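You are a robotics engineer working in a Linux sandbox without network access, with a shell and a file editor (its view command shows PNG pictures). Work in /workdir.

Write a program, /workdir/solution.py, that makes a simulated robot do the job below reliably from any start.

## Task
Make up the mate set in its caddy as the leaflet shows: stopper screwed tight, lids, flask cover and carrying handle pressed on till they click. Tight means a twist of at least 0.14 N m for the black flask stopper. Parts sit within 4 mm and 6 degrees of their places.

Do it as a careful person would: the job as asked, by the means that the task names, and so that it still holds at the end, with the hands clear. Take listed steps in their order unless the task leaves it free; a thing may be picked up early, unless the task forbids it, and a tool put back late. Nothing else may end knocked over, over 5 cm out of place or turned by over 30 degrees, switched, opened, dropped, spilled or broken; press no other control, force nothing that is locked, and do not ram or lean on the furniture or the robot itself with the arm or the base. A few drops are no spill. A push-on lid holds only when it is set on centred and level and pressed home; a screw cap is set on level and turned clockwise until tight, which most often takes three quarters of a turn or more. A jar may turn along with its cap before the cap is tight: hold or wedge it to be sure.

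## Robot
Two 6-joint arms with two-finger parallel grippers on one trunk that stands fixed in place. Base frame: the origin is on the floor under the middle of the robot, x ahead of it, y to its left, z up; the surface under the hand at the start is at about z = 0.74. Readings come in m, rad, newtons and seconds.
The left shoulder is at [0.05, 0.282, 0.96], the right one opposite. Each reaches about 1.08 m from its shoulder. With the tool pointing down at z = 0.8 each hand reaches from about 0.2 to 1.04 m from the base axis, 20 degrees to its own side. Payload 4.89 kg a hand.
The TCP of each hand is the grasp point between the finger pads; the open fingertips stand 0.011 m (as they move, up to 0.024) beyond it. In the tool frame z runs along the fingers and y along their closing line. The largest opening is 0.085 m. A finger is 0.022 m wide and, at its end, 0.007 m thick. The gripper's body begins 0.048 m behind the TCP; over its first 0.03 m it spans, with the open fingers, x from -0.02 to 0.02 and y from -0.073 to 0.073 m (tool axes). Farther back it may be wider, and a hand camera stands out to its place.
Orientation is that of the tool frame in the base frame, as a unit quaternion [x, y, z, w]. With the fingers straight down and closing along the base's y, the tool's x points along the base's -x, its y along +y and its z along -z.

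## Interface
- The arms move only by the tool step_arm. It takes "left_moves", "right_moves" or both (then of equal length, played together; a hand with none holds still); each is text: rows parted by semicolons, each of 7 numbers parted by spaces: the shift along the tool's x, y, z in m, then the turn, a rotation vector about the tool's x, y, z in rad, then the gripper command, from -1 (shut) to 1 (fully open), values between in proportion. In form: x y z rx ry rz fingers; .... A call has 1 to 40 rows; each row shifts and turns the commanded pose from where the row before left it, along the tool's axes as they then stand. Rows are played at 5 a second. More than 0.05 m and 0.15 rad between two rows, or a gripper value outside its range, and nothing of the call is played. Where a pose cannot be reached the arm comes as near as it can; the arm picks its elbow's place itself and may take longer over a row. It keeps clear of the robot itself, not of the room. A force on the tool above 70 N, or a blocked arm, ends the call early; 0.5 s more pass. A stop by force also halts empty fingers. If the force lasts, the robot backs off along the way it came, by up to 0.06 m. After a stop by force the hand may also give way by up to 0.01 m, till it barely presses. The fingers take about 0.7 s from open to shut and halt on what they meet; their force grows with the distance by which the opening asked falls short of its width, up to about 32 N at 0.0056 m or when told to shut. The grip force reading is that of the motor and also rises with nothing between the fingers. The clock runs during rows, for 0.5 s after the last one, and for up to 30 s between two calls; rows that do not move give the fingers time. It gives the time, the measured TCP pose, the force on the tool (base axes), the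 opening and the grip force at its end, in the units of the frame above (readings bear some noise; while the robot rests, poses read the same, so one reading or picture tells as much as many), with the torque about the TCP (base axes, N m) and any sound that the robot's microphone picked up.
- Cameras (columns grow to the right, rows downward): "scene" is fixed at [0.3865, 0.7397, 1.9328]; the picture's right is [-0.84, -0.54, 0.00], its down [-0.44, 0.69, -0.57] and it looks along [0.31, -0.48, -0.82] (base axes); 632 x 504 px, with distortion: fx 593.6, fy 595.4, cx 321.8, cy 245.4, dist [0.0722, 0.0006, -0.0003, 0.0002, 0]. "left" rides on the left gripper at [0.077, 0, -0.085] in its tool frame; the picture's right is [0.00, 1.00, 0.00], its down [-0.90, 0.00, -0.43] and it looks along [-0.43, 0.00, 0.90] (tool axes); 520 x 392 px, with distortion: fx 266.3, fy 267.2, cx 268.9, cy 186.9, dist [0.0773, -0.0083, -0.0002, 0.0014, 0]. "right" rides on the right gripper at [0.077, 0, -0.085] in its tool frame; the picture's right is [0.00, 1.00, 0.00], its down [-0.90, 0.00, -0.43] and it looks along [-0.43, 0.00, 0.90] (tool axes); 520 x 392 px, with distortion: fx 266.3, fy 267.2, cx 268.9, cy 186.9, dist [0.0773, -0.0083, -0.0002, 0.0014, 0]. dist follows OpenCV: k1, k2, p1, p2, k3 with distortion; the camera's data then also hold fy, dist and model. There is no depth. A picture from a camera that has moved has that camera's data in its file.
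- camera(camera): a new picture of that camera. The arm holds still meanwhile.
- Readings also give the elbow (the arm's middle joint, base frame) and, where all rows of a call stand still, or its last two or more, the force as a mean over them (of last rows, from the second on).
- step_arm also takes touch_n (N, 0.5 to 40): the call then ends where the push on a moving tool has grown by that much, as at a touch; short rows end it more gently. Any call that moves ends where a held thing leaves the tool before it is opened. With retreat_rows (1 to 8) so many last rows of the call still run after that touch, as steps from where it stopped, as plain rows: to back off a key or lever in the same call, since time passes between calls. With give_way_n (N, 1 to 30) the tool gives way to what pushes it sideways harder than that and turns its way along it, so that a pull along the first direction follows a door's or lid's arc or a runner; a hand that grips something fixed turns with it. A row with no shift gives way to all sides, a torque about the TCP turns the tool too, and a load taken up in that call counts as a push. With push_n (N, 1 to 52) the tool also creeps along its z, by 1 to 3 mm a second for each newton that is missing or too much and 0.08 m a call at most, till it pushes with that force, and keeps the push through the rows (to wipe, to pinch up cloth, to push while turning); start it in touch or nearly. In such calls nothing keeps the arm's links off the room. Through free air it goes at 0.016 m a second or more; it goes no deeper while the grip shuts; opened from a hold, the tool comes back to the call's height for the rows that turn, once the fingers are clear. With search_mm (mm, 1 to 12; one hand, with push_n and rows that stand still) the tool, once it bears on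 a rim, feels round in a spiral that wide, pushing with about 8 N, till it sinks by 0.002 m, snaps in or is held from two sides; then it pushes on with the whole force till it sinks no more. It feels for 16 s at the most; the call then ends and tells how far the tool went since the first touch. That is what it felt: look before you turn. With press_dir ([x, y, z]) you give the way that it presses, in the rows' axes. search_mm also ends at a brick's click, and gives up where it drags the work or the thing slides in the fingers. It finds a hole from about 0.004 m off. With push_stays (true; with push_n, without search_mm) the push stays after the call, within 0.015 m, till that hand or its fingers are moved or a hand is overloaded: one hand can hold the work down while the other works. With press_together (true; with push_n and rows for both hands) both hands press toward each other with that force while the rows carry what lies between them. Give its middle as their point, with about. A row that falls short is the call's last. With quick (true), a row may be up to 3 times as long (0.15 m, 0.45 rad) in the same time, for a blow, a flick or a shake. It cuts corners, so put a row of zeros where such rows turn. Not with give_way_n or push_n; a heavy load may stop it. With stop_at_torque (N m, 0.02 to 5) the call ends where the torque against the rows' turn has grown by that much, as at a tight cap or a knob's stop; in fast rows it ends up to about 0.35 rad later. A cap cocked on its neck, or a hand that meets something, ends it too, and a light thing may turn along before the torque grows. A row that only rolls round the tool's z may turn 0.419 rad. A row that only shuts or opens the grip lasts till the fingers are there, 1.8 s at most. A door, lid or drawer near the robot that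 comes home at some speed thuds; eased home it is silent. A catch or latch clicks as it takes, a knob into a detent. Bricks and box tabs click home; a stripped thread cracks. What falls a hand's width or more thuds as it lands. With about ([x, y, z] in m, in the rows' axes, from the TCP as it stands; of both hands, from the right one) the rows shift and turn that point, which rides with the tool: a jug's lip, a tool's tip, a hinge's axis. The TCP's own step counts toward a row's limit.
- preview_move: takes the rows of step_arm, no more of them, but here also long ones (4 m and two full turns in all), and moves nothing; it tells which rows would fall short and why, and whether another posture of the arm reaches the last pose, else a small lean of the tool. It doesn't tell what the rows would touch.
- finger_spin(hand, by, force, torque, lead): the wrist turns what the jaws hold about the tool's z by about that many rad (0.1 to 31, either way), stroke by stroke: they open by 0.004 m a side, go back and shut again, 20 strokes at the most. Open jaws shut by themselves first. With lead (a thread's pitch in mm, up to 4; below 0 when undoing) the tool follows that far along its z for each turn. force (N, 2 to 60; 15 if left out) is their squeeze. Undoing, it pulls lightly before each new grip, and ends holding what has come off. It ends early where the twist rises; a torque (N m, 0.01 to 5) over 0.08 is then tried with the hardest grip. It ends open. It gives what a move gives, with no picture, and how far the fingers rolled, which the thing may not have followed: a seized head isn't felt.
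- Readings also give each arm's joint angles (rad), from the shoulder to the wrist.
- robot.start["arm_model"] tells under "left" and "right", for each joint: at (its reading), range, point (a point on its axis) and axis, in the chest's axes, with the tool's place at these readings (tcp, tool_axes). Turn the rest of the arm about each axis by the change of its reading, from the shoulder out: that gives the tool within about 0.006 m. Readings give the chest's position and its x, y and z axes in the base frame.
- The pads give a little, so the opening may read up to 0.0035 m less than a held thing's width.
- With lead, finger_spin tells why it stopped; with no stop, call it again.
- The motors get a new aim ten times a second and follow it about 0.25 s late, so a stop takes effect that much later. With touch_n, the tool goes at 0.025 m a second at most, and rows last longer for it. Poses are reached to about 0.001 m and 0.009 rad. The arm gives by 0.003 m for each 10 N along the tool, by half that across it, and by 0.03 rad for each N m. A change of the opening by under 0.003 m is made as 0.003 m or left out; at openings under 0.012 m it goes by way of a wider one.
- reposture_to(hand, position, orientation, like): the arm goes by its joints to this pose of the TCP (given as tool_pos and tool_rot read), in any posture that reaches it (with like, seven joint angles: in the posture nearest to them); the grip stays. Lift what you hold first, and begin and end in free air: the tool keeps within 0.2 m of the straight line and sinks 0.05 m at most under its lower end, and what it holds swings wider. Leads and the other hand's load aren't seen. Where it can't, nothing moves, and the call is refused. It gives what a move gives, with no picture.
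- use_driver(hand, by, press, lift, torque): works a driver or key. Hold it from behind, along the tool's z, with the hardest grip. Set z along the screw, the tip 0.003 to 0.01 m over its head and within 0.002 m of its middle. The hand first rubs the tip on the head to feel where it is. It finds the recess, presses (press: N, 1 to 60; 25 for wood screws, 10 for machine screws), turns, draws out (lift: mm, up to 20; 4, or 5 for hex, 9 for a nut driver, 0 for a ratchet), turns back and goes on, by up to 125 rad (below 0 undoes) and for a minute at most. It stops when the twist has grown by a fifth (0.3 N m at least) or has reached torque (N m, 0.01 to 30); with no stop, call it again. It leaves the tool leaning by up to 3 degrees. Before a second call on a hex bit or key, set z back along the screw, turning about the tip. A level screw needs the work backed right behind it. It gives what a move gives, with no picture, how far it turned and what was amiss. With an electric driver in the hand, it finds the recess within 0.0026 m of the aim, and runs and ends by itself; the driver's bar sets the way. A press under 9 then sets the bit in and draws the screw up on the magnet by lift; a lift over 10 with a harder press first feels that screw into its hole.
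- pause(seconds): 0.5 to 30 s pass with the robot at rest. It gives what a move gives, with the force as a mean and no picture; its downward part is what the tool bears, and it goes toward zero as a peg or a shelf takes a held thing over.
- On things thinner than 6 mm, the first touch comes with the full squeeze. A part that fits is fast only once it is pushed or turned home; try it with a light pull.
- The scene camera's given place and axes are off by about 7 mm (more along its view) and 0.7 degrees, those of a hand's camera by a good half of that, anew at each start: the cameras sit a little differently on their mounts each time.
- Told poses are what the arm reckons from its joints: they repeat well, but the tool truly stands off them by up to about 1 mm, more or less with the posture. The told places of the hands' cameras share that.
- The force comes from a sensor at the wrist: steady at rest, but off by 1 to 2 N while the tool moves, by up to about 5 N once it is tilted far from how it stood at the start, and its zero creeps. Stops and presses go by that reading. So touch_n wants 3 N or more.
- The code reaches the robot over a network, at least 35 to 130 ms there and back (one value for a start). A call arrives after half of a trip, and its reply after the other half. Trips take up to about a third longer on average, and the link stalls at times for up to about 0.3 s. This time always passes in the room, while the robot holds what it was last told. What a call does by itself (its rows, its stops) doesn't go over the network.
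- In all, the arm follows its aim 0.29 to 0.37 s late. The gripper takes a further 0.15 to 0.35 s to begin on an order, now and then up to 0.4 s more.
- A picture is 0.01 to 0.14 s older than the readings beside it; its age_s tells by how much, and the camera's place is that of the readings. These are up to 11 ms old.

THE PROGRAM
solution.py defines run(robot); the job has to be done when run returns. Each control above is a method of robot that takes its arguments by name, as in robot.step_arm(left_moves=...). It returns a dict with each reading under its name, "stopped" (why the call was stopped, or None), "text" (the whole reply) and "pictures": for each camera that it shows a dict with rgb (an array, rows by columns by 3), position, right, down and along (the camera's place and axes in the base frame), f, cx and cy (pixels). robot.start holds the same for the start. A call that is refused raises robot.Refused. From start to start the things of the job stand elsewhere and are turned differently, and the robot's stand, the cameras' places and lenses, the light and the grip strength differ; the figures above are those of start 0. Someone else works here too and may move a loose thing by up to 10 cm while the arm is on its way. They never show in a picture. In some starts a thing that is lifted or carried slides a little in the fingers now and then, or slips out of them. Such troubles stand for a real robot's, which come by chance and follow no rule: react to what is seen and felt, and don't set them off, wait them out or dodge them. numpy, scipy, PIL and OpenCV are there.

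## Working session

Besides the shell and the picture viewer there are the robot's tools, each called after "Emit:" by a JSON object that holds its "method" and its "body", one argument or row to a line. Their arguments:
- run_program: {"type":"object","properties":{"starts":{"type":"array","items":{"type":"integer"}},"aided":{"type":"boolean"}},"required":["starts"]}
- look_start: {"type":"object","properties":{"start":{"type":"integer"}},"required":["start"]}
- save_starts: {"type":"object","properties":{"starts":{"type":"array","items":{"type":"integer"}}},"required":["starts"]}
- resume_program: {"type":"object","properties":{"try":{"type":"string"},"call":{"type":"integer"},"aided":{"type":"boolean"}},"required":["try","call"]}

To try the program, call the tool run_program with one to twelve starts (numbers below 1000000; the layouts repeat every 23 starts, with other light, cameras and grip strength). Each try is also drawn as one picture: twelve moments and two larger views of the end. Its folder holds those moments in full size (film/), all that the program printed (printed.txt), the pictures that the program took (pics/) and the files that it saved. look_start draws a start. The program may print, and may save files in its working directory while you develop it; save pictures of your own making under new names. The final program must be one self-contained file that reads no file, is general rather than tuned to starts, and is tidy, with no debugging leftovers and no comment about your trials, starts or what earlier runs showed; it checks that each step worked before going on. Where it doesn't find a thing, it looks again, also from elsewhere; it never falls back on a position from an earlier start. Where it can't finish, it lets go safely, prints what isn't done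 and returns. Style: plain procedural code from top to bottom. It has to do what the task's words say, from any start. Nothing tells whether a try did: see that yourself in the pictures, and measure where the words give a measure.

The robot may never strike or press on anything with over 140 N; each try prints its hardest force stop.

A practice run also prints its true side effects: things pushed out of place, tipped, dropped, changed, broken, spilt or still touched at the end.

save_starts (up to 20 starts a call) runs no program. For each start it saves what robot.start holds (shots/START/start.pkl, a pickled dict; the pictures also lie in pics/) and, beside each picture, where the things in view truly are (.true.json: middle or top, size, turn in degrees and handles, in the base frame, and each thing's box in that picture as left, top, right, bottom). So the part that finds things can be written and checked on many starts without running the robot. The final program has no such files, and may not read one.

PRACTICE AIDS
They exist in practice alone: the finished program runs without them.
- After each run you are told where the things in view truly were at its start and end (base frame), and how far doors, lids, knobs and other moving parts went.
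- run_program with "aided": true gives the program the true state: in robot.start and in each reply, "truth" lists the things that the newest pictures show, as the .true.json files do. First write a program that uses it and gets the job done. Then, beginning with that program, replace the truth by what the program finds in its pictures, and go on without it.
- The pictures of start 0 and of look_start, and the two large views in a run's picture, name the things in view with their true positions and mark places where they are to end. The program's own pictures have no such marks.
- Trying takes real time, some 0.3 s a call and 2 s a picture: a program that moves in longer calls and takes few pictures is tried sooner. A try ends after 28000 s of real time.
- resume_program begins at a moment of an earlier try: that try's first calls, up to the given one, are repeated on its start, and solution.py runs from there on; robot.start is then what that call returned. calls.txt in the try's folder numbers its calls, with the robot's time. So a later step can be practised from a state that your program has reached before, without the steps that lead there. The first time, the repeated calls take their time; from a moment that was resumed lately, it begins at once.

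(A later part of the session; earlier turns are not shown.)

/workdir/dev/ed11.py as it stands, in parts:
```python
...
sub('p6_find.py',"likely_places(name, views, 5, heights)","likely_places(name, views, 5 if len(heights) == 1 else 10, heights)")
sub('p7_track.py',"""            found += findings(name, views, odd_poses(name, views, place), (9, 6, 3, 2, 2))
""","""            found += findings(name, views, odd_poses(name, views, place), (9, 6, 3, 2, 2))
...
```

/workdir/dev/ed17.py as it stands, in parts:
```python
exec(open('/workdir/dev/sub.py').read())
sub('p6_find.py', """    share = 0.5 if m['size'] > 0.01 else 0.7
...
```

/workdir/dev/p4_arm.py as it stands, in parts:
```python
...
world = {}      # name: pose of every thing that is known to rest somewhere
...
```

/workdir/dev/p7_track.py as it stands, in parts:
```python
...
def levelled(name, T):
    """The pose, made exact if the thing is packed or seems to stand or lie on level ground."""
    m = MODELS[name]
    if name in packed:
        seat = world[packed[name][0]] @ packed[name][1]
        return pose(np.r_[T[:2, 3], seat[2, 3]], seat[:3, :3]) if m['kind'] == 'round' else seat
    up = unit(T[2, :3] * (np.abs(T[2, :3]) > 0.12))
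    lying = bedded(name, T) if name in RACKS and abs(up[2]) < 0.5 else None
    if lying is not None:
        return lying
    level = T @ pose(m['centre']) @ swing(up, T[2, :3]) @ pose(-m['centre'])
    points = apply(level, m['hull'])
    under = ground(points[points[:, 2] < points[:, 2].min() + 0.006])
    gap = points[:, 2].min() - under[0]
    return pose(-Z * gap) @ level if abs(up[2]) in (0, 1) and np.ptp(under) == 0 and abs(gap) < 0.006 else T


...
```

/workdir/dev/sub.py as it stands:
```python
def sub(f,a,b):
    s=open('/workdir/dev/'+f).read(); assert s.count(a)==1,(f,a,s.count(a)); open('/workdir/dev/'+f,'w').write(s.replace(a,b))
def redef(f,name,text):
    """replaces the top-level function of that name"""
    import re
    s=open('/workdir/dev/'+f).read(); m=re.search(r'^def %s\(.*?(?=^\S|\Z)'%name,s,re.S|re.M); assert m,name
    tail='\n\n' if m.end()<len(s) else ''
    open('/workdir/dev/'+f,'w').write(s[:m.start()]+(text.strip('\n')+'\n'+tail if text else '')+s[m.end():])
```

```bash
cd /workdir; for d in runs/029_*; do echo == $d; grep -E "^(DROP|TROUBLE|GIVEUP|rake|Traceback|hunt)" $d/log.txt | cut -c1-100 | uniq -c; done; cat dev/devtail.py; cat dev/build.py
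```

```text
== runs/029_start115
      1 TROUBLE the divider 1 slipped out of the fingers
== runs/029_start116
      1 TROUBLE the fingers did not get hold of the stopper
      1 TROUBLE the red lid slipped out of the fingers
== runs/029_start117
      1 TROUBLE the handle does not sit in its place
== runs/029_start118
== runs/029_start119
== runs/029_start120
      1 TROUBLE the cover slipped out of the fingers
      1 TROUBLE the handle does not sit in its place
== runs/029_start121
== runs/029_start122


# ================================================================ DEV
import pickle, sys, time, traceback, copy, os
np.set_printoptions(precision=1, suppress=True, linewidth=200)
DROPS = {}
DEV = dict(calls=0, file=None, t=0, pics=0, robot=None, truth=None)


def log(*a):
    text = ' '.join('%.1f' % v if isinstance(v, float) else str(v) for v in a)
    if DEV['file']:
        DEV['file'].write(text + '\n'); DEV['file'].flush()
    else:
        print(text)


def dev_state():
    return dict(world=dict(world), packed=dict(packed), arms={h: {k: v for k, v in a.items() if k != 'view'} for h, a in arms.items()},
                extra={k: copy.deepcopy(globals()[k]) for k in globals().get('DEV_EXTRA', ())}, calls=DEV['calls'])


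def dev_checkpoint(label):
    log('==== %s call %d t %.0f' % (label, DEV['calls'], DEV['t']))
    if DEV['file']:
        pickle.dump(dev_state(), open('state_%d.pkl' % DEV['calls'], 'wb'))


def dev_verdict(what, name, A, B, v, axes=STILL):
    c = MODELS[name]['centre']
    d = axes[:3, :3].T @ (apply(B, c) - apply(A, c)) * 1000
    r = np.degrees(axes[:3, :3].T @ Rotation.from_matrix(B[:3, :3] @ A[:3, :3].T).as_rotvec())
    log('  %s %s' % (what, name), d, r, 'n%d e%.0f w%.0f c%.0f' % (v['count'], v['edges'] * 100, v['weakest'] * 100, v['colour'] * 100))


def dev_plan(p):
    t, l = world[p['name']] @ p['take'], p['leave'] @ p['grip']
    log('plan', p['name'], p['hand'], 'pitch %.0f lean %.0f/%.0f roll %.0f/%.0f open %.0f/%.0f room %.1f/%.1f' % (
        np.degrees(angle(p['grip'][:3, 2], -Z)), np.degrees(angle(t[:3, 2], -Z)), np.degrees(angle(l[:3, 2], -Z)),
        np.degrees(joints(p['hand'], t)[5]), np.degrees(joints(p['hand'], l)[5]), p['opening'] * 1000, p['parting'] * 1000,
        p['room'][0] * 1000, p['room'][1] * 1000), 'to', p['leave'][:3, 3] * 1000)


def dev_report(views):
    for hand in HANDS:
        log('mount', hand, difference(CAMERA, arms[hand]['camera']) * 1000)
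    for name in FIXTURES + LOOSE:
        if name not in world:
            things = DEV['truth']['things'] if isinstance(DEV['truth'], dict) else DEV['truth']
            log(name, 'MISSING', [(t['centre'], t['tilt']) for t in things or () if SHORTS.get(t['name']) == name.rstrip(' 123')]); continue
        T = world[name]; c = apply(T, MODELS[name]['centre']); v = judge(best_views(views, c, 4), name, T)
        log(' ', name, c * 1000, 'y%.0f T%.0f' % (np.degrees(heading(T)), np.degrees(angle(T[:3, 2], Z))),
            'n%d e%.0f w%.0f c%.0f' % (v['count'], v['edges'] * 100, v['weakest'] * 100, v['colour'] * 100), dev_true(name, T))


def dev_truth(name):
    T = world[name]; c = apply(T, MODELS[name]['centre']); C = world['caddy']
    things = DEV['truth']['things'] if isinstance(DEV['truth'], dict) else DEV['truth']
    if not things:
        return
    mine = [t for t in things if SHORTS.get(t['name']) == name.rstrip(' 123')]
    if not mine:
        return
    t = min(mine, key=lambda t: np.linalg.norm(t['centre'] - c))
    k = [t for t in things if t['name'] == 'mate caddy']
    if k:
        C = flat(*k[0]['centre'][:2], 0.74, np.radians(k[0]['yaw'])) @ pose([0, 0.0105, 0])
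    log('  TRUTH', t['name'], apply(inverse(C), t['centre']) * 1000, 'T', t['tilt'], 'ftz', t.get('foot_top_z'), 'est-true', (c - t['centre']) * 1000)


DEV_EXTRA = ('done', 'lost')
SHORTS = {'carrying handle':'handle','mate caddy':'caddy','caddy divider':'divider','slim blue flask':'flask','small wooden mate':'mate','steel mate straw':'straw','straw brush':'brush','green yerba tin':'green tin','red sugar tin':'red tin','white pourer':'pourer','black flask stopper':'stopper','steel flask cover':'cover','green tin lid':'green lid','red tin lid':'red lid'}


def dev_true(name, T):
    c = apply(T, MODELS[name]['centre'])
    things = DEV['truth']['things'] if isinstance(DEV['truth'], dict) else DEV['truth']
    mine = [t for t in things or () if SHORTS.get(t['name']) == name.rstrip(' 123')]
    if mine:
        t = min(mine, key=lambda t: np.linalg.norm(t['centre'] - c))
        return 'est-true %s T%.0f/%d' % ((c - t['centre']) * 1000, np.degrees(angle(T[:3, 2], Z)), t['tilt'])
    return ''


def dev_held(hand, T):
    text = dev_true(arms[hand]['held'], T)
    if text: log('     held', text)


def dev_rest(name):
    log('     rest', name, apply(world[name], MODELS[name]['centre']) * 1000, dev_true(name, world[name]))


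def dev_truth_host(name):
    text = dev_true(name, world[name])
    if text: log('     host', name, text)


def dev_twist():
    things = DEV['truth']['things'] if isinstance(DEV['truth'], dict) else DEV['truth']
    log('   truth', [(t['name'][-7:], t['yaw'], t.get('foot_top_z')) for t in things or () if ('flask' in t['name'] and 'cover' not in t['name'])])


def dev_arm_drop(name):
    """Practice: decides whether the part that was just gripped will be let fall, and when."""
    rng = DEV.setdefault('rng', np.random.default_rng(int(world['left board'][1, 3] * 1e7) % 100000))
    DEV['drop'] = None
    if name not in DEV.setdefault('tried', set()) and rng.uniform() < DROPS.get(name.rstrip(' 123'), DROPS.get('*', 0)):
        DEV['drop'] = DEV['t'] + rng.uniform(1.2, 4.7)
    DEV['tried'].add(name)


def dev_drop(kw):
    hand = 'left' if 'left_moves' in kw else 'right'
    if not DEV.get('drop') or not arms[hand]['held'] or len(kw) > 1:
        return False
    rows = kw[hand + '_moves'].split('; ')
    k = max(int((DEV['drop'] - DEV['t'] - 1.0 * (len(rows) > 5)) / 0.2), 0)
    if k >= len(rows):
        return False
    wide = min(2 * (arms[hand]['span'] + 0.012) / WIDEST - 1, 1)
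    rows = (rows + ['0 0 0 0 0 0 -1'] * 4)[:min(k + 4, 40)]
    kw[hand + '_moves'] = '; '.join(r if i < k else r.rsplit(' ', 1)[0] + ' %.3f' % wide for i, r in enumerate(rows))
    log('DROP', arms[hand]['held'], 'row', k)
    DEV['drop'] = None
    return True


def dev_give_up(name, count, trouble):
    """Practice: skips a part that cannot be recovered, with all that goes on it."""
    if DROPS and count > 4 and name not in ('caddy', 'set'):
        log('GIVEUP', name, trouble)
        pickle.dump(dev_state(), open('giveup_%d.pkl' % DEV['calls'], 'wb'))
        done.update([name] + [part for part in STEPS if STEPS[part][0] == name])


class Spy:
    def __init__(self, robot):
        self.robot, self.start, self.Refused = robot, robot.start, robot.Refused
        self.tape = open('tape.pkl', 'wb')
        self.save('start', {}, robot.start)

    def save(self, name, kw, reply):
        r = dict(reply)
        r['pictures'] = {c: dict(p, rgb=cv2.imencode('.png', p['rgb'])[1]) for c, p in (reply.get('pictures') or {}).items()} if name in ('camera', 'start') else {}
        pickle.dump((DEV['calls'], name, kw, r, dev_state() if name == 'camera' else None), self.tape); self.tape.flush()

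    def __getattr__(self, name):
        def call(**kw):
            DEV['calls'] += 1
            dropped = name == 'step_arm' and dev_drop(kw)
            try:
                reply = getattr(self.robot, name)(**kw)
                if dropped:
                    reply = dict(reply, stopped='the held thing left the tool')
            except self.robot.Refused as e:
                log('#%d REFUSED' % DEV['calls'], name, str(e)); raise
            self.save(name, kw, reply)
            DEV['t'] = reply.get('t', DEV['t'])
            if name == 'camera':
                log('#%d pic %s' % (DEV['calls'], kw['camera']))
                DEV['truth'] = reply.get('truth')
                return reply
            hand = kw.get('hand') or ('left' if 'left_moves' in kw else 'right')
            opts = {k: v for k, v in kw.items() if not k.endswith('_moves') and k not in ('press_dir', 'hand')}
            extra = [l for l in reply['text'].split('\n') if l and not l.startswith(('left_', 'right_', 't:', 'chest', 'truth')) and 'joints allow' not in l and not l.startswith(('hardest press', 'stops so far'))]
            extra = [l.split('; the commanded')[0].replace('the force on the tool changed by as much as was asked', 'touch').replace('stopped in row', 'stop').replace(' (left hand)', '').replace(' (right hand)', '') for l in extra]
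            if opts or extra or reply['stopped']:
                log('#%d t%.0f %s %s' % (DEV['calls'], DEV['t'], name[:4], hand[0]), opts, 'F', np.array(reply[hand + '_force']),
                    'M', np.array(reply[hand + '_moment']) * 100, 'w%.1f' % (reply[hand + '_gripper_width'] * 1000), ' | '.join(extra)[:400])
            return reply
        return call


real_run = run


def run(robot):
    DEV['file'] = open('log.txt', 'w')
    t0 = time.process_time()
    try:
        if RESUME:
            S = pickle.load(open(RESUME, 'rb'))
            world.update(S['world']); packed.update(S['packed']); arms.update(S['arms']); DEV['calls'] = S['calls']
            for k, v in S['extra'].items():
                globals()[k].clear(); (globals()[k].update if isinstance(v, (dict, set)) else globals()[k].extend)(v)
            for a in arms.values():
                a.setdefault('clicked', False)
            spy = Spy(robot)
            if 'left_tool_pos' in robot.start:
                note_readings(robot.start, HANDS)
            for h in HANDS:
                look(spy, h)
            ENTRY(spy)
        else:
            real_run(Spy(robot))
    except Exception:
        log(traceback.format_exc()); print(traceback.format_exc()[-500:])
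    log('END t %.0f cpu %.0f' % (DEV['t'], time.process_time() - t0))
    print('t %.0f cpu %.0f packed %d troubles %d' % (DEV['t'], time.process_time() - t0, len(packed), open('log.txt').read().count('TROUBLE')))
# build.py dev [resume_state [entry_file]] | final
import sys,glob,re
src=''.join(open(f).read() for f in sorted(glob.glob('/workdir/dev/p[0-9]*_*.py')))
if sys.argv[1]=='final':
    src=''.join(l for l in src.splitlines(True) if not l.rstrip().endswith('# DEV'))
else:
    src+=open('/workdir/dev/devtail.py').read()+'\nRESUME = %r\nENTRY = finish\n'%(sys.argv[2] if len(sys.argv)>2 else None)
    if len(sys.argv)>3: src+=open(sys.argv[3]).read()
compile(src,'solution.py','exec')
open('/workdir/solution.py','w').write(src); print(len(src.splitlines()),'lines')
```

```bash
cd /workdir/dev; cat ctx.sh; for r in 029_start117 029_start120; do echo "=== $r"; grep -n -B32 -A3 "TROUBLE the handle does not" ../runs/$r/log.txt | cut -c1-190; done
```

```text
# ctx.sh run pattern lines_before [name]: condensed context before each match
grep -vE "^mount|^  packed|^#[0-9]+ pic|^     held|^grip off" /workdir/runs/$1/log.txt | awk -v nm="$4" '/^  (near|far) /{if(index($0,nm)==0) next} /^  [a-z 0-9]+ \[.*y-?[0-9]+ T/{if(index($0,nm)==0) next} {print}' | grep -m ${M:-2} -B$3 -E "$2" | cut -c1-${W:-150}
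=== 029_start117
583-#482 pic left
584-#484 pic left
585-#486 pic left
586-  inspect handle [0. 0. 0.] [0. 0. 0.] n902 e60 w49 c77
587-     rest handle [908.3 296.9 750.4] 
588-plan handle left pitch 90 lean 2/90 roll 6/90 open 44/44 room 4.8/12.0 to [710.4  70.2 757.9]
589-#489 pic left
590-  near handle [ 0.5 -0.7 -0.1] [ 1.  -1.2 -0.2] n148 e89 w87 c84
591-#491 t1041 step l {'touch_n': 6} F [0.5 0.4 0.7] M [-9.  8.  1.] w44.1 
592-#492 pic left
593-  near handle [-0.   0.  -0.1] [ 1.  -1.3 -0. ] n246 e86 w85 c86
594-#493 t1043 step l {'touch_n': 4} F [0.4 0.5 3. ] M [-9.  6.  1.] w44.1 
595-ground False 6.0
596-width 19.9 19.8
597-grip off [ 0.2 -0.6  0.2 -3.4 -0.   2.6]
598-#497 pic left
599-  load0 handle [0.2 0.1 0.2] [-0.  0.  0.] n78 e83 w72 c84
600-#502 pic right
601-#504 pic right
602-#506 pic right
603-  load0 handle [-2.1 -1.   2.3] [ 0.7  0.5 -0. ] n578 e79 w79 c69
604-  near caddy [2.2 0.8 0. ] [-0.  -0.   0.2] n448 e70 w69 c78
605-     host caddy est-true [ 0.3 -0.1  0. ] T0/0
606-#510 t1087 step l {'touch_n': 5} F [ 2.5 -1.9 -2.5] M [-11. -53.  37.] w19.9 stop 14: touch
607-touch (0, 0) 0.3 [ 0.3  0.   0.3 -2.6  2.3 -3.4]
608-#511 t1089 step l {'push_n': 12} F [ 2.9 -1.6 11.2] M [ -1. -52.  27.] w19.9 
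609-pressed 12 0.1
610-#512 t1091 step l {'push_n': 18} F [ 4.  -1.3 16.7] M [  8. -53.  15.] w19.9 heard: snap
611-pressed 18 -1.0
612-#515 pic left
613-  far caddy [-3.5 -1.8 -0. ] [ 0.   0.  -0.3] n11 e46 w47 c50
614-  near handle [ 5.8  2.3 -1.1] [0.  0.  1.5] n155 e81 w50 c79
615:TROUBLE the handle does not sit in its place
616-#519 pic left
617-#521 pic left
618-#523 pic left
=== 029_start120
674-#556 pic left
675-  inspect handle [0. 0. 0.] [0. 0. 0.] n936 e66 w56 c79
676-     rest handle [903.2 258.7 749.9] 
677-plan handle left pitch 90 lean 0/90 roll 13/90 open 44/44 room 3.9/12.0 to [682.2 121.1 758.3]
678-#559 pic left
679-  far handle [ 0.2 -0.3 -0. ] [ 1.3 -2.7 -0. ] n144 e87 w79 c85
680-#561 t1216 step l {'touch_n': 6} F [-0.4  0.4  0. ] M [-7. -8.  1.] w43.6 
681-#562 pic left
682-  near handle [ 0.2  0.1 -0. ] [ 0.7 -1.  -0. ] n240 e86 w83 c87
683-#563 t1218 step l {'touch_n': 4} F [0.  0.3 1. ] M [-6. -3.  3.] w43.6 stop 5: touch
684-ground True 4.1
685-width 19.6 19.8
686-grip off [-0.3 -0.6  2.8  1.5 12.  -2.3]
687-#567 pic left
688-  load0 handle [0.1 0.  0.1] [-0.   0.   0.1] n70 e86 w67 c84
689-#571 pic right
690-#573 pic right
691-#575 pic right
692-  load1 handle [ 0.8 -0.6 -3.7] [-1.   1.2 -0.1] n694 e80 w75 c68
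693-  near caddy [-0.9 -1.9  0.2] [ 0. -0. -0.] n363 e68 w65 c82
694-     host caddy est-true [-0.4 -0.9  0.2] T0/0
695-#579 t1262 step l {'touch_n': 5} F [-3.4 -0.1 -0.7] M [-28. -21. -15.] w19.6 stop 14: touch
696-touch (0, 0) 0.3 [ 1.4 -0.5  0.3 -6.2 -0.8 -4.2]
697-#580 t1264 step l {'push_n': 12} F [-5.  -0.3 10.7] M [-22. -18. -17.] w19.6 
698-pressed 12 0.1
699-#581 t1266 step l {'push_n': 18} F [-3.5 -0.2 18. ] M [-19. -25. -16.] w19.6 
700-pressed 18 -0.2
701-#582 t1267 step l {'push_n': 24} F [-2.5 -0.3 22.9] M [-20. -41. -10.] w19.6 heard: snap
702-pressed 24 -1.1
703-#585 pic left
704-  far caddy [0.7 6.7 0. ] [0.  0.  0.6] n6 e25 w49 c67
705-  near handle [ 5.4  2.8 -0.5] [-0.   0.   1.6] n150 e83 w50 c78
706:TROUBLE the handle does not sit in its place
707-#589 pic left
708-#591 pic left
709-#593 pic left
```

```bash
cd /workdir/dev; grep -n -B48 -A3 "TROUBLE the fingers did not" ../runs/029_start116/log.txt | cut -c1-190
```

```text
234-  near mate [-0.4 -0.6  0.1] [ 0.  0. -0.] n123 e79 w77 c65
235-off centre [0.4 0.6]
236-  TRUTH small wooden mate [102.    0.5  48. ] T 0 ftz [0.748, 0.828] est-true [ 0.4 -1.   0.1]
237-==== flask call 181 t 380
238-#184 pic left
239-#186 pic left
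240-#188 pic left
241-  inspect flask [0. 0. 0.] [0. 0. 0.] n412 e54 w43 c93
242-     rest flask [735.4 465.8 767.6] est-true [ 1.4 -0.2 -0.4] T90/90
243-plan flask left pitch 0 lean 90/0 roll 0/-6 open 79/79 room 6.6/12.1 to [ 712.7 -144.3  748. ]
244-#191 pic left
245-  near flask [-0.8 -0.   0.4] [-0.5 -0.  -0.4] n151 e80 w69 c65
246-#193 t416 step l {'touch_n': 6} F [4.  1.1 4.3] M [ 63.   4. -63.] w79.2 
247-#194 pic left
248-  near flask [-0.3  0.4  0.3] [-0.3  0.   0.1] n308 e74 w69 c76
249-width 55.6 55.2
250-grip off [ 0.1  0.5  0.5 -2.   1.1 -2.8]
251-#197 pic left
252-  load0 flask [ 0.3 -0.   0.1] [ 0.1 -0.  -0. ] n145 e74 w63 c77
253-     held est-true [-0.1  0.6 -0.4] T90/90
254-#200 pic left
255-  load0 flask [ 0.1 -0.1  0.3] [0.2 0.  0. ] n146 e72 w68 c81
256-     held est-true [ 1.1 -0.6  0.4] T0/0
257-  near caddy [ 0.3 -0.4 -0.1] [0.  0.  0.1] n214 e69 w65 c83
258-#203 pic left
259-  load0 flask [ 0.1 -0.1  0.4] [ 0.1 -0.  -0. ] n146 e74 w72 c81
260-     held est-true [ 0.4 -0.7  0.6] T0/0
261-     host caddy est-true [ 0.3 -0.8 -0.1] T0/0
262-#205 t441 step l {'touch_n': 5} F [ 0.1  0.4 -1.3] M [-4.  3.  0.] w55.6 stop 26: touch
263-touch (0, 0) 1.5 [-0.2  1.4  1.5  5.   2.6 -4.5]
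264-#206 t442 step l {'push_n': 6} F [-0.7  0.9  3.9] M [ 0.  6. -1.] w55.6 
265-pressed 6 1.3
266-#209 pic left
267-  near caddy [-0.   0.3 -0.1] [0. 0. 0.] n260 e67 w66 c71
268-  near flask [0.9 0.4 0. ] [0. 0. 0.] n142 e71 w67 c70
269-  TRUTH slim blue flask [-101.    -0.5   79. ] T 0 ftz [0.748, 0.89] est-true [ 1.  -1.1 -0.1]
270-==== stopper call 209 t 446
271-#212 pic left
272-#214 pic left
273-#216 pic left
274-  inspect stopper [0. 0. 0.] [0. 0. 0.] n204 e60 w53 c93
275-     rest stopper [692.7 280.3 765. ] est-true [ 0.7 -0.7  0. ] T1/0
276-plan stopper left pitch 0 lean 1/0 roll -15/-6 open 64/64 room 12.2/8.5 to [ 714.  -144.1  882.4]
277-#219 pic left
278-  near stopper [ 0.  -0.4 -0.1] [-0.1 -0.1 -0. ] n69 e55 w52 c93
279-#221 t478 step l {'touch_n': 6} F [0.  0.2 0.5] M [-2.  2.  0.] w64.0 
280-#222 pic left
281-  near stopper [ 0.1 -0.  -0.1] [0.1 0.1 0. ] n142 e34 w32 c52
282:TROUBLE the fingers did not get hold of the stopper
283-#228 pic left
284-#230 pic left
285-#232 pic left
```

```bash
cd /workdir/dev; sed -n '1,150p' p9_job.py; sed -n '283,330p' ../runs/029_start116/log.txt | grep -E "stopper|plan"
```

```text
# ---------------------------------------------------------------- handling

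PECKS = [(0, 0), (0, 1), (0, -1), (1.3, 0), (-1.3, 0), (1.4, 1.8), (-1.4, -1.8), (1.4, -1.8), (-1.4, 1.8), (2.8, 0), (-2.8, 0),
         (0, 3), (0, -3)]


def let_go(robot, hand, opening):
    """Opens the fingers and draws them back."""
    arm = arms[hand]
    if arm['held']:
        world[arm['held']], arm['held'] = arm['at'] @ arm['hold'], None
    set_fingers(robot, hand, opening)
    glide(robot, hand, arm['at'] @ pose(-Z * STANDOFF), 0.02)


def feel_ground(robot, hand, width):
    """Feels for the ground with the open fingers, and stands so that they will just clear it when shut to that width."""
    arm = arms[hand]
    start, advance = arm['at'], fingertip(width) - fingertip(arm['width'])
    touched = glide(robot, hand, start @ pose(Z * (advance + 0.006)), 0.002, touch_n=4)
    log('ground', bool(touched), (difference(start, arm['at'])[2] - advance) * 1000)  # DEV
    glide(robot, hand, arm['at'] @ pose(-Z * (advance + 0.0006)) if touched else start)


def close_on(robot, hand, name, tool, width, opening):
    """Comes to a grip (a tool pose in the thing's axes), looking on the way, and shuts the fingers there."""
    arm = arms[hand]
    set_fingers(robot, hand, opening)
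    travel(robot, hand, world[name] @ tool @ pose(-Z * STANDOFF))
    views = [look(robot, hand)]
    expect(name, views)
    glide(robot, hand, world[name] @ tool @ pose(-Z * (STANDOFF - 0.01)))
    if not glide(robot, hand, world[name] @ tool, touch_n=6) and confirm(name, views + [look(robot, hand)]):
        tips = apply(arm['at'], gripper_balls(width)[gripper_balls(width)[:, 3] == 0, :3])
        if name in RACKS and (tips[:, 2] - ground(tips)).min() < 0.005:
            feel_ground(robot, hand, width)
        set_fingers(robot, hand, 0)
        log('width', arm['width'] * 1000, width * 1000)  # DEV
        if abs(arm['width'] - width) < (0.0015 if name in DIVIDERS else 0.004):
            return
    let_go(robot, hand, opening)
    raise Trouble('the fingers did not get hold of the %s' % name)


def take(robot, plan):
    """Grips a thing as planned and lifts it."""
    hand, name = plan['hand'], plan['name']
    arm = arms[hand]
    dev_plan(plan)  # DEV
    park(robot, other(hand))
    failed_grips.append((name, plan['grip']))
    close_on(robot, hand, name, plan['take'], plan['width'], plan['opening'])
    off = difference(world.pop(name) @ plan['take'], arm['at'])
    log('grip off', off * 1000)  # DEV
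    arm.update(held=name, hold=inverse(plan['grip'] @ nudge(off * [1, 0, 1, 0, 1, 0])), span=plan['width'])
    dev_arm_drop(name)  # DEV
    glide(robot, hand, pose(Z * LIFT) @ arm['at'], 0.02)
    confirm_load(hand, [look(robot, hand)])
    failed_grips.pop()
    lost.pop(name, None)


def stance_at(hand, goal):
    """The twin of the goal at which the held thing is best left, and the opening with which to leave it; or None."""
    arm = arms[hand]
    _, room, tool, opening = best_stance(hand, arm['held'], goal, inverse(arm['hold']), arm['span'])
    return (tool @ arm['hold'], opening) if room > -0.001 else None


def above(hand, seat):
    """How high the held thing stands over its seat."""
    return (arms[hand]['at'] @ arms[hand]['hold'])[2, 3] - seat[2, 3]


def review_load(robot, hand):
    """Looks whether the held thing has moved in the fingers; a doubtful look changes nothing."""
    with contextlib.suppress(Trouble):
        confirm_load(hand, [look(robot, hand)])


def put_aside(robot, hand, goals=()):
    """Sets the held thing down on the table: at one of the goals, at another resting place, or else just as it hangs."""
    arm, name = arms[hand], arms[hand]['held']
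    park(robot, other(hand))
    now = arm['at'] @ arm['hold']
    for goal in [*goals, *resting_poses(name, now), *free_poses(name, pose(axes=now[:3, :3]), now[:3, 3], 6)]:
        goal, opening = stance_at(hand, goal) or (None, None)
        if opening and route(hand, pose(Z * 0.03) @ goal @ inverse(arm['hold'])):
            break
    else:
        raise Trouble('there is no place to set the %s down' % name)
    travel(robot, hand, pose(Z * 0.03) @ goal @ inverse(arm['hold']))
    review_load(robot, hand)
    glide(robot, hand, pose(Z * 0.025) @ goal @ inverse(arm['hold']))
    glide(robot, hand, pose(-Z * 0.008) @ goal @ inverse(arm['hold']), 0.003, touch_n=5)
    log('down', above(hand, goal) * 1000)  # DEV
    let_go(robot, hand, opening)
    world[name] = pose(-Z * headroom(name, goal).min()) @ goal
    if not confirm(name, [look(robot, hand)]):
        inspect(robot, name)


def rake(robot, name):
    """Shoves a thing with the shut fingertips to where it has more room; tells whether there was a way to do that."""
    way, hand, start = plan_raking(name) or (None, None, None)
    log('rake', name, way, hand, start if start is None else start[:3, 2:].T * 1000)  # DEV
    if not hand:
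        return False
    arm, before = arms[hand], apply(world[name], MODELS[name]['centre'])
    park(robot, other(hand))
    set_fingers(robot, hand, 0)
    travel(robot, hand, start @ pose(-Z * STANDOFF))
    confirm(name, [look(robot, hand)])
    shift = apply(world[name], MODELS[name]['centre']) - before
    glide(robot, hand, pose(way * (way @ shift)) @ start, touch_n=4)
    glide(robot, hand, pose(way * RAKE) @ arm['at'], 0.002, touch_n=15)
    glide(robot, hand, pose(-way * 0.003) @ arm['at'] @ pose(-Z * STANDOFF), 0.01)
    world[name], lost[name] = pose(way * RAKE) @ world[name], before + way * RAKE
    failed_grips.clear()
    return True


def vantage(hand, hover, seat, host):
    """A tool pose near hover from which the camera sees most of the host round the seat, past the load."""
    shifts = [compass(a) * out + Z * up for up in (0, 0.03, 0.07) for out in (0.035, 0.06) for a in circle(8)]
    tools = np.array([pose(shift) @ hover for shift in shifts if seat[0, 3] + shift[0] > table_edge() + 0.045])
    gaps, merits = clearance(hand, tools, arms[hand]['width'], load_of(hand)), []
    for T, gap in zip(tools, gaps):
        view = taken_from(arms[hand]['view'], T)
        points = edge_marks(view, MODELS[host], world[host], {**world, **view['loads']})[0]
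        near = np.exp(-0.5 * (np.linalg.norm(points - seat[:3, 3], axis=1) / 0.06) ** 2)
        merits.append((near / np.linalg.norm(points - camera_of(view)[:3, 3], axis=1)).sum() * np.clip(gap / 0.012, -1, 1))
    return tools[np.argmax(merits)]


def press(robot, hand, force, rows=5):
    down = (arms[hand]['at'][:3, :3].T @ -Z).tolist()
    play(robot, hand, [np.zeros(6)] * rows, push_n=force, press_dir=down)


def feel_in(robot, hand, seat):
    """Lowers the held part onto its seat and pecks round where it meets a rim.

    If it does not go in, or meets nothing where its seat should be, it is raised again.
    """
    arm, name = arms[hand], arms[hand]['held']
    entry, caught = np.array(STEPS[name][2:4]) * MM
    height = entry + 0.003
  near stopper [0.1 1.1 0. ] [0. 0. 0.] n170 e9 w6 c2
```

```bash
cd /workdir/dev; cat > ed18.py <<'E'
exec(open('/workdir/dev/sub.py').read())
sub('p7_track.py', """        if name in packed:
            verdict, laden""", """        if name in packed:
            world[name] = levelled(name, world[name])
            verdict, laden""")
E
python ed18.py; python build.py dev; cp p*.py ../backup/
```

```text
2356 lines
```

Emit:
{"method": "run_program", "body": {
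  "starts": [123,124,125,126,127,128,129,130],
  "aided": true
}}

```text
start 123: the program ran to its end; ended at 1339 s after 607 calls; force stops 0; side effects: none; picture: runs/030_start123/film.png
truly, at the start (base frame, m): mate caddy middle [0.833, -0.042, 0.768], turned -158.0 degrees; caddy divider middle [0.825, 0.189, 0.784], turned -3.0 degrees; caddy divider middle [0.87, 0.186, 0.784], turned -3.0 degrees; caddy divider middle [0.915, 0.184, 0.784], turned -3.0 degrees; slim blue flask middle [0.866, 0.376, 0.822], turned 0.0 degrees; small wooden mate middle [0.742, 0.166, 0.791], turned -18.0 degrees; steel mate straw middle [0.93, 0.278, 0.826], turned -93.0 degrees; straw brush middle [0.934, 0.338, 0.813], turned -93.0 degrees; green yerba tin middle [0.942, -0.226, 0.784], turned 135.0 degrees; white pourer middle [0.768, -0.291, 0.764], turned 149.0 degrees; red sugar tin middle [0.927, -0.371, 0.789], turned 2.0 degrees; white pourer middle [0.825, -0.39, 0.764], turned -90.0 degrees; black flask stopper middle [0.777, 0.274, 0.765], turned -160.0 degrees; steel flask cover middle [0.673, 0.345, 0.768], turned -1.0 degrees; green tin lid middle [0.669, -0.26, 0.765], turned -124.0 degrees; red tin lid middle [0.726, -0.391, 0.769], turned -59.0 degrees
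truly, at the end (base frame, m): mate caddy middle [0.73, -0.035, 0.768], turned -107.0 degrees; caddy divider middle [0.761, 0.026, 0.781], turned -107.0 degrees; caddy divider middle [0.74, -0.038, 0.781], turned -107.0 degrees; caddy divider middle [0.72, -0.103, 0.781], turned -107.0 degrees; slim blue flask middle [0.77, 0.059, 0.819], turned -25.0 degrees; small wooden mate middle [0.71, -0.136, 0.788], turned -120.0 degrees; steel mate straw middle [0.713, 0.041, 0.821], turned -76.0 degrees; straw brush middle [0.673, -0.088, 0.808], turned -116.0 degrees; green yerba tin middle [0.752, -0.005, 0.786], turned -9.0 degrees; red sugar tin middle [0.731, -0.07, 0.786], turned 82.0 degrees; steel flask cover middle [0.77, 0.059, 0.894], turned 5.0 degrees; green tin lid middle [0.752, -0.005, 0.831], turned -22.0 degrees; red tin lid middle [0.731, -0.07, 0.831], turned 28.0 degrees; carrying handle middle [0.74, -0.038, 0.864], turned 73.0 degrees
The set is made up.
t 1339 cpu 90 packed 16 troubles 2

start 124: the program ran to its end; ended at 1265 s after 582 calls; force stops 0; side effects: none; picture: runs/030_start124/film.png
truly, at the start (base frame, m): mate caddy middle [0.799, -0.063, 0.768], turned -7.0 degrees; caddy divider middle [0.823, 0.183, 0.784], turned 2.0 degrees; caddy divider middle [0.868, 0.185, 0.784], turned 2.0 degrees; caddy divider middle [0.913, 0.186, 0.784], turned 2.0 degrees; slim blue flask middle [0.851, 0.367, 0.822], turned -36.0 degrees; small wooden mate middle [0.704, 0.158, 0.791], turned -134.0 degrees; steel mate straw middle [0.92, 0.281, 0.826], turned -88.0 degrees; straw brush middle [0.918, 0.341, 0.813], turned -88.0 degrees; green yerba tin middle [0.895, -0.276, 0.789], turned 85.0 degrees; white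 pourer middle [0.894, -0.354, 0.764], turned -90.0 degrees; red sugar tin middle [0.976, -0.39, 0.789], turned -37.0 degrees; white pourer middle [0.999, -0.245, 0.759], turned -125.0 degrees; black flask stopper middle [0.967, 0.23, 0.754], turned -179.0 degrees; steel flask cover middle [0.747, 0.396, 0.767], turned 54.0 degrees; green tin lid middle [0.659, -0.278, 0.767], turned -65.0 degrees; red tin lid middle [0.719, -0.386, 0.769], turned 48.0 degrees
truly, at the end (base frame, m): mate caddy middle [0.742, -0.053, 0.768], turned 73.0 degrees; caddy divider middle [0.713, -0.115, 0.781], turned 73.0 degrees; caddy divider middle [0.732, -0.05, 0.781], turned -107.0 degrees; caddy divider middle [0.752, 0.015, 0.781], turned -107.0 degrees; slim blue flask middle [0.702, -0.148, 0.819], turned -75.0 degrees; small wooden mate middle [0.763, 0.047, 0.788], turned 135.0 degrees; steel mate straw middle [0.759, -0.13, 0.821], turned -13.0 degrees; straw brush middle [0.8, 0.001, 0.808], turned -97.0 degrees; green yerba tin middle [0.724, -0.081, 0.786], turned 148.0 degrees; red sugar tin middle [0.744, -0.017, 0.786], turned 169.0 degrees; steel flask cover middle [0.702, -0.148, 0.894], turned 17.0 degrees; green tin lid middle [0.724, -0.081, 0.831], turned 5.0 degrees; red tin lid middle [0.744, -0.017, 0.831], turned 134.0 degrees; carrying handle middle [0.732, -0.05, 0.864], turned 73.0 degrees
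The set is made up.
t 1265 cpu 89 packed 16 troubles 1

start 125: the program ran to its end; ended at 1560 s after 655 calls; force stops 0; side effects: none; picture: runs/030_start125/film.png
truly, at the start (base frame, m): mate caddy middle [0.825, -0.052, 0.768], turned -91.0 degrees; caddy divider middle [0.83, 0.18, 0.784], turned 0.0 degrees; caddy divider middle [0.875, 0.18, 0.784], turned 0.0 degrees; caddy divider middle [0.92, 0.18, 0.784], turned 0.0 degrees; slim blue flask middle [0.853, 0.481, 0.767], turned 179.0 degrees; small wooden mate middle [0.702, 0.133, 0.791], turned 140.0 degrees; steel mate straw middle [0.93, 0.275, 0.826], turned -90.0 degrees; straw brush middle [0.93, 0.335, 0.814], turned -90.0 degrees; green yerba tin middle [0.839, -0.267, 0.789], turned -108.0 degrees; white pourer middle [1.006, -0.356, 0.76], turned -135.0 degrees; red sugar tin middle [0.945, -0.181, 0.768], turned 169.0 degrees; white pourer middle [0.827, -0.392, 0.764], turned -91.0 degrees; black flask stopper middle [0.641, 0.285, 0.76], turned -87.0 degrees; steel flask cover middle [0.763, 0.338, 0.771], turned 37.0 degrees; green tin lid middle [0.694, -0.233, 0.765], turned -72.0 degrees; red tin lid middle [0.736, -0.356, 0.769], turned 152.0 degrees
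truly, at the end (base frame, m): mate caddy middle [0.741, -0.027, 0.768], turned -107.0 degrees; caddy divider middle [0.772, 0.035, 0.781], turned -107.0 degrees; caddy divider middle [0.752, -0.03, 0.781], turned -108.0 degrees; caddy divider middle [0.732, -0.095, 0.781], turned -107.0 degrees; slim blue flask middle [0.782, 0.069, 0.819], turned 154.0 degrees; small wooden mate middle [0.721, -0.127, 0.788], turned 46.0 degrees; steel mate straw middle [0.723, 0.05, 0.821], turned -90.0 degrees; straw brush middle [0.684, -0.08, 0.808], turned -107.0 degrees; green yerba tin middle [0.762, 0.003, 0.786], turned -29.0 degrees; red sugar tin middle [0.743, -0.062, 0.786], turned -119.0 degrees; steel flask cover middle [0.782, 0.069, 0.894], turned -2.0 degrees; green tin lid middle [0.762, 0.003, 0.831], turned -105.0 degrees; red tin lid middle [0.743, -0.062, 0.831], turned -174.0 degrees; carrying handle middle [0.751, -0.03, 0.864], turned 73.0 degrees
The set is made up.
t 1560 cpu 132 packed 16 troubles 2

start 126: the program ran to its end; ended at 2426 s after 1038 calls; force stops 0; side effects: none; picture: runs/030_start126/film.png
truly, at the start (base frame, m): mate caddy middle [0.86, 0.047, 0.768], turned -32.0 degrees; caddy divider middle [0.83, 0.28, 0.784], turned 0.0 degrees; caddy divider middle [0.875, 0.28, 0.784], turned 0.0 degrees; caddy divider middle [0.92, 0.28, 0.784], turned 0.0 degrees; slim blue flask middle [0.757, 0.566, 0.768], turned -176.0 degrees; small wooden mate middle [0.705, 0.272, 0.791], turned 15.0 degrees; steel mate straw middle [0.93, 0.375, 0.826], turned -90.0 degrees; straw brush middle [0.93, 0.435, 0.814], turned -90.0 degrees; green yerba tin middle [1.076, -0.17, 0.769], turned -100.0 degrees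; white pourer middle [0.925, -0.158, 0.764], turned 8.0 degrees; red sugar tin middle [0.911, -0.289, 0.789], turned -94.0 degrees; white pourer middle [1.001, -0.257, 0.762], turned 75.0 degrees; black flask stopper middle [0.866, 0.405, 0.765], turned 17.0 degrees; steel flask cover middle [0.667, 0.471, 0.766], turned 50.0 degrees; green tin lid middle [0.701, -0.155, 0.769], turned 34.0 degrees; red tin lid middle [0.727, -0.264, 0.769], turned 72.0 degrees
truly, at the end (base frame, m): mate caddy middle [0.733, 0.049, 0.768], turned -81.0 degrees; caddy divider middle [0.733, 0.118, 0.781], turned -81.0 degrees; caddy divider middle [0.744, 0.05, 0.781], turned -81.0 degrees; caddy divider middle [0.754, -0.016, 0.781], turned -81.0 degrees; slim blue flask middle [0.729, 0.151, 0.819], turned 13.0 degrees; small wooden mate middle [0.758, -0.05, 0.788], turned -61.0 degrees; steel mate straw middle [0.683, 0.111, 0.821], turned -77.0 degrees; straw brush middle [0.703, -0.024, 0.808], turned -82.0 degrees; green yerba tin middle [0.739, 0.084, 0.786], turned -46.0 degrees; red sugar tin middle [0.749, 0.018, 0.786], turned 9.0 degrees; steel flask cover middle [0.729, 0.151, 0.894], turned 59.0 degrees; green tin lid middle [0.739, 0.084, 0.831], turned -99.0 degrees; red tin lid middle [0.749, 0.018, 0.831], turned 140.0 degrees; carrying handle middle [0.743, 0.051, 0.864], turned 99.0 degrees
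The set is made up.
t 2426 cpu 376 packed 16 troubles 3

start 127: the program ran to its end; ended at 1201 s after 523 calls; force stops 0; side effects: none; picture: runs/030_start127/film.png
truly, at the start (base frame, m): mate caddy middle [0.84, 0.091, 0.768], turned -146.0 degrees; caddy divider middle [0.855, 0.334, 0.784], turned 1.0 degrees; caddy divider middle [0.9, 0.335, 0.784], turned 1.0 degrees; caddy divider middle [0.945, 0.336, 0.784], turned 1.0 degrees; slim blue flask middle [0.879, 0.516, 0.822], turned -22.0 degrees; small wooden mate middle [0.746, 0.357, 0.791], turned -49.0 degrees; steel mate straw middle [0.952, 0.432, 0.826], turned -89.0 degrees; straw brush middle [0.951, 0.492, 0.813], turned -89.0 degrees; green yerba tin middle [0.922, -0.123, 0.789], turned 51.0 degrees; white pourer middle [0.756, -0.107, 0.764], turned -61.0 degrees; red sugar tin middle [0.982, -0.254, 0.789], turned 119.0 degrees; white pourer middle [0.825, -0.24, 0.764], turned -90.0 degrees; black flask stopper middle [0.674, 0.518, 0.758], turned -55.0 degrees; steel flask cover middle [0.789, 0.495, 0.771], turned -155.0 degrees; green tin lid middle [0.655, -0.117, 0.765], turned -49.0 degrees; red tin lid middle [0.661, -0.241, 0.767], turned 112.0 degrees
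truly, at the end (base frame, m): mate caddy middle [0.703, 0.079, 0.768], turned -81.0 degrees; caddy divider middle [0.703, 0.147, 0.781], turned -81.0 degrees; caddy divider middle [0.714, 0.08, 0.781], turned -81.0 degrees; caddy divider middle [0.724, 0.013, 0.781], turned -81.0 degrees; slim blue flask middle [0.698, 0.18, 0.819], turned -49.0 degrees; small wooden mate middle [0.729, -0.02, 0.788], turned -142.0 degrees; steel mate straw middle [0.654, 0.141, 0.821], turned -11.0 degrees; straw brush middle [0.674, 0.005, 0.808], turned 129.0 degrees; green yerba tin middle [0.708, 0.115, 0.786], turned -79.0 degrees; red sugar tin middle [0.72, 0.046, 0.786], turned 89.0 degrees; steel flask cover middle [0.698, 0.18, 0.894], turned 176.0 degrees; green tin lid middle [0.708, 0.115, 0.831], turned -81.0 degrees; red tin lid middle [0.72, 0.046, 0.831], turned 95.0 degrees; carrying handle middle [0.713, 0.08, 0.864], turned 99.0 degrees
The set is made up.
t 1201 cpu 91 packed 16 troubles 0

start 128: the program ran to its end; ended at 1079 s after 496 calls; force stops 0; side effects: none; picture: runs/030_start128/film.png
truly, at the start (base frame, m): mate caddy middle [0.818, 0.163, 0.768], turned -10.0 degrees; caddy divider middle [0.83, 0.38, 0.784], turned 0.0 degrees; caddy divider middle [0.875, 0.38, 0.784], turned 0.0 degrees; caddy divider middle [0.92, 0.38, 0.784], turned 0.0 degrees; slim blue flask middle [0.83, 0.499, 0.822], turned 78.0 degrees; small wooden mate middle [0.744, 0.343, 0.791], turned 45.0 degrees; steel mate straw middle [0.93, 0.475, 0.826], turned -90.0 degrees; straw brush middle [0.93, 0.535, 0.813], turned -90.0 degrees; green yerba tin middle [0.91, -0.054, 0.789], turned -133.0 degrees; white pourer middle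 [0.777, -0.08, 0.764], turned 129.0 degrees; red sugar tin middle [0.952, -0.174, 0.789], turned -139.0 degrees; white pourer middle [0.864, -0.21, 0.764], turned -6.0 degrees; black flask stopper middle [0.73, 0.455, 0.767], turned 180.0 degrees; steel flask cover middle [0.979, 0.415, 0.767], turned -63.0 degrees; green tin lid middle [0.656, -0.098, 0.767], turned 167.0 degrees; red tin lid middle [0.661, -0.212, 0.767], turned 90.0 degrees
truly, at the end (base frame, m): mate caddy middle [0.692, 0.121, 0.768], turned 90.0 degrees; caddy divider middle [0.683, 0.053, 0.781], turned -90.0 degrees; caddy divider middle [0.682, 0.121, 0.781], turned -90.0 degrees; caddy divider middle [0.682, 0.189, 0.781], turned -90.0 degrees; slim blue flask middle [0.683, 0.02, 0.819], turned 38.0 degrees; small wooden mate middle [0.681, 0.223, 0.788], turned -41.0 degrees; steel mate straw middle [0.732, 0.052, 0.821], turned -81.0 degrees; straw brush middle [0.731, 0.19, 0.808], turned -94.0 degrees; green yerba tin middle [0.683, 0.086, 0.786], turned 101.0 degrees; red sugar tin middle [0.682, 0.156, 0.786], turned 143.0 degrees; steel flask cover middle [0.683, 0.02, 0.894], turned 107.0 degrees; green tin lid middle [0.683, 0.086, 0.831], turned 112.0 degrees; red tin lid middle [0.682, 0.156, 0.831], turned 56.0 degrees; carrying handle middle [0.682, 0.121, 0.864], turned 91.0 degrees
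The set is made up.
t 1079 cpu 68 packed 16 troubles 0

start 129: the program ran to its end; ended at 1392 s after 612 calls; force stops 0; side effects: none; picture: runs/030_start129/film.png
truly, at the start (base frame, m): mate caddy middle [0.826, 0.131, 0.768], turned -13.0 degrees; caddy divider middle [0.83, 0.33, 0.784], turned 0.0 degrees; caddy divider middle [0.875, 0.33, 0.784], turned 0.0 degrees; caddy divider middle [0.92, 0.33, 0.784], turned 0.0 degrees; slim blue flask middle [0.87, 0.504, 0.822], turned -79.0 degrees; small wooden mate middle [0.713, 0.33, 0.791], turned -96.0 degrees; steel mate straw middle [0.93, 0.425, 0.826], turned -90.0 degrees; straw brush middle [0.93, 0.485, 0.813], turned -90.0 degrees; green yerba tin middle [0.944, -0.077, 0.784], turned 123.0 degrees; white pourer middle [0.817, -0.127, 0.764], turned -6.0 degrees; red sugar tin middle [0.999, -0.197, 0.785], turned -141.0 degrees; white pourer middle [0.813, -0.236, 0.764], turned -92.0 degrees; black flask stopper middle [0.644, 0.461, 0.76], turned -90.0 degrees; steel flask cover middle [0.785, 0.495, 0.771], turned -165.0 degrees; green tin lid middle [0.668, -0.098, 0.766], turned 178.0 degrees; red tin lid middle [0.728, -0.232, 0.769], turned 178.0 degrees
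truly, at the end (base frame, m): mate caddy middle [0.711, 0.086, 0.768], turned -73.0 degrees; caddy divider middle [0.701, 0.154, 0.781], turned -73.0 degrees; caddy divider middle [0.721, 0.089, 0.781], turned -73.0 degrees; caddy divider middle [0.741, 0.024, 0.781], turned -73.0 degrees; slim blue flask middle [0.692, 0.187, 0.819], turned -114.0 degrees; small wooden mate middle [0.751, -0.008, 0.788], turned -169.0 degrees; steel mate straw middle [0.653, 0.139, 0.821], turned -57.0 degrees; straw brush middle [0.693, 0.009, 0.808], turned -88.0 degrees; green yerba tin middle [0.711, 0.123, 0.786], turned -29.0 degrees; red sugar tin middle [0.732, 0.058, 0.786], turned -57.0 degrees; steel flask cover middle [0.692, 0.187, 0.894], turned 172.0 degrees; green tin lid middle [0.711, 0.123, 0.831], turned -175.0 degrees; red tin lid middle [0.732, 0.058, 0.831], turned -57.0 degrees; carrying handle middle [0.721, 0.089, 0.864], turned 107.0 degrees
The set is made up.
t 1392 cpu 89 packed 16 troubles 2

start 130: the program ran to its end; ended at 1315 s after 585 calls; force stops 0; side effects: none; picture: runs/030_start130/film.png
truly, at the start (base frame, m): mate caddy middle [0.857, -0.086, 0.768], turned 6.0 degrees; caddy divider middle [0.815, 0.185, 0.784], turned 2.0 degrees; caddy divider middle [0.86, 0.186, 0.784], turned 2.0 degrees; caddy divider middle [0.905, 0.188, 0.784], turned 2.0 degrees; slim blue flask middle [0.802, 0.324, 0.822], turned -8.0 degrees; small wooden mate middle [0.72, 0.165, 0.791], turned 56.0 degrees; steel mate straw middle [0.911, 0.283, 0.826], turned -88.0 degrees; straw brush middle [0.909, 0.343, 0.813], turned -88.0 degrees; green yerba tin middle [1.01, -0.313, 0.784], turned -131.0 degrees; white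 pourer middle [0.874, -0.253, 0.764], turned 140.0 degrees; red sugar tin middle [0.956, -0.413, 0.789], turned 178.0 degrees; white pourer middle [0.846, -0.38, 0.764], turned 140.0 degrees; black flask stopper middle [0.731, 0.294, 0.765], turned 28.0 degrees; steel flask cover middle [0.693, 0.391, 0.768], turned -19.0 degrees; green tin lid middle [0.745, -0.232, 0.765], turned -137.0 degrees; red tin lid middle [0.7, -0.359, 0.769], turned 21.0 degrees
truly, at the end (base frame, m): mate caddy middle [0.722, -0.044, 0.768], turned 73.0 degrees; caddy divider middle [0.692, -0.106, 0.781], turned -107.0 degrees; caddy divider middle [0.713, -0.041, 0.781], turned -108.0 degrees; caddy divider middle [0.733, 0.024, 0.781], turned -107.0 degrees; slim blue flask middle [0.682, -0.137, 0.819], turned -46.0 degrees; small wooden mate middle [0.743, 0.057, 0.788], turned -23.0 degrees; steel mate straw middle [0.739, -0.121, 0.821], turned -77.0 degrees; straw brush middle [0.78, 0.01, 0.808], turned -97.0 degrees; green yerba tin middle [0.703, -0.073, 0.786], turned 144.0 degrees; red sugar tin middle [0.725, -0.008, 0.786], turned -44.0 degrees; steel flask cover middle [0.682, -0.137, 0.894], turned 97.0 degrees; green tin lid middle [0.703, -0.073, 0.831], turned 24.0 degrees; red tin lid middle [0.725, -0.008, 0.831], turned 57.0 degrees; carrying handle middle [0.712, -0.041, 0.864], turned 73.0 degrees
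The set is made up.
t 1315 cpu 99 packed 16 troubles 1
```

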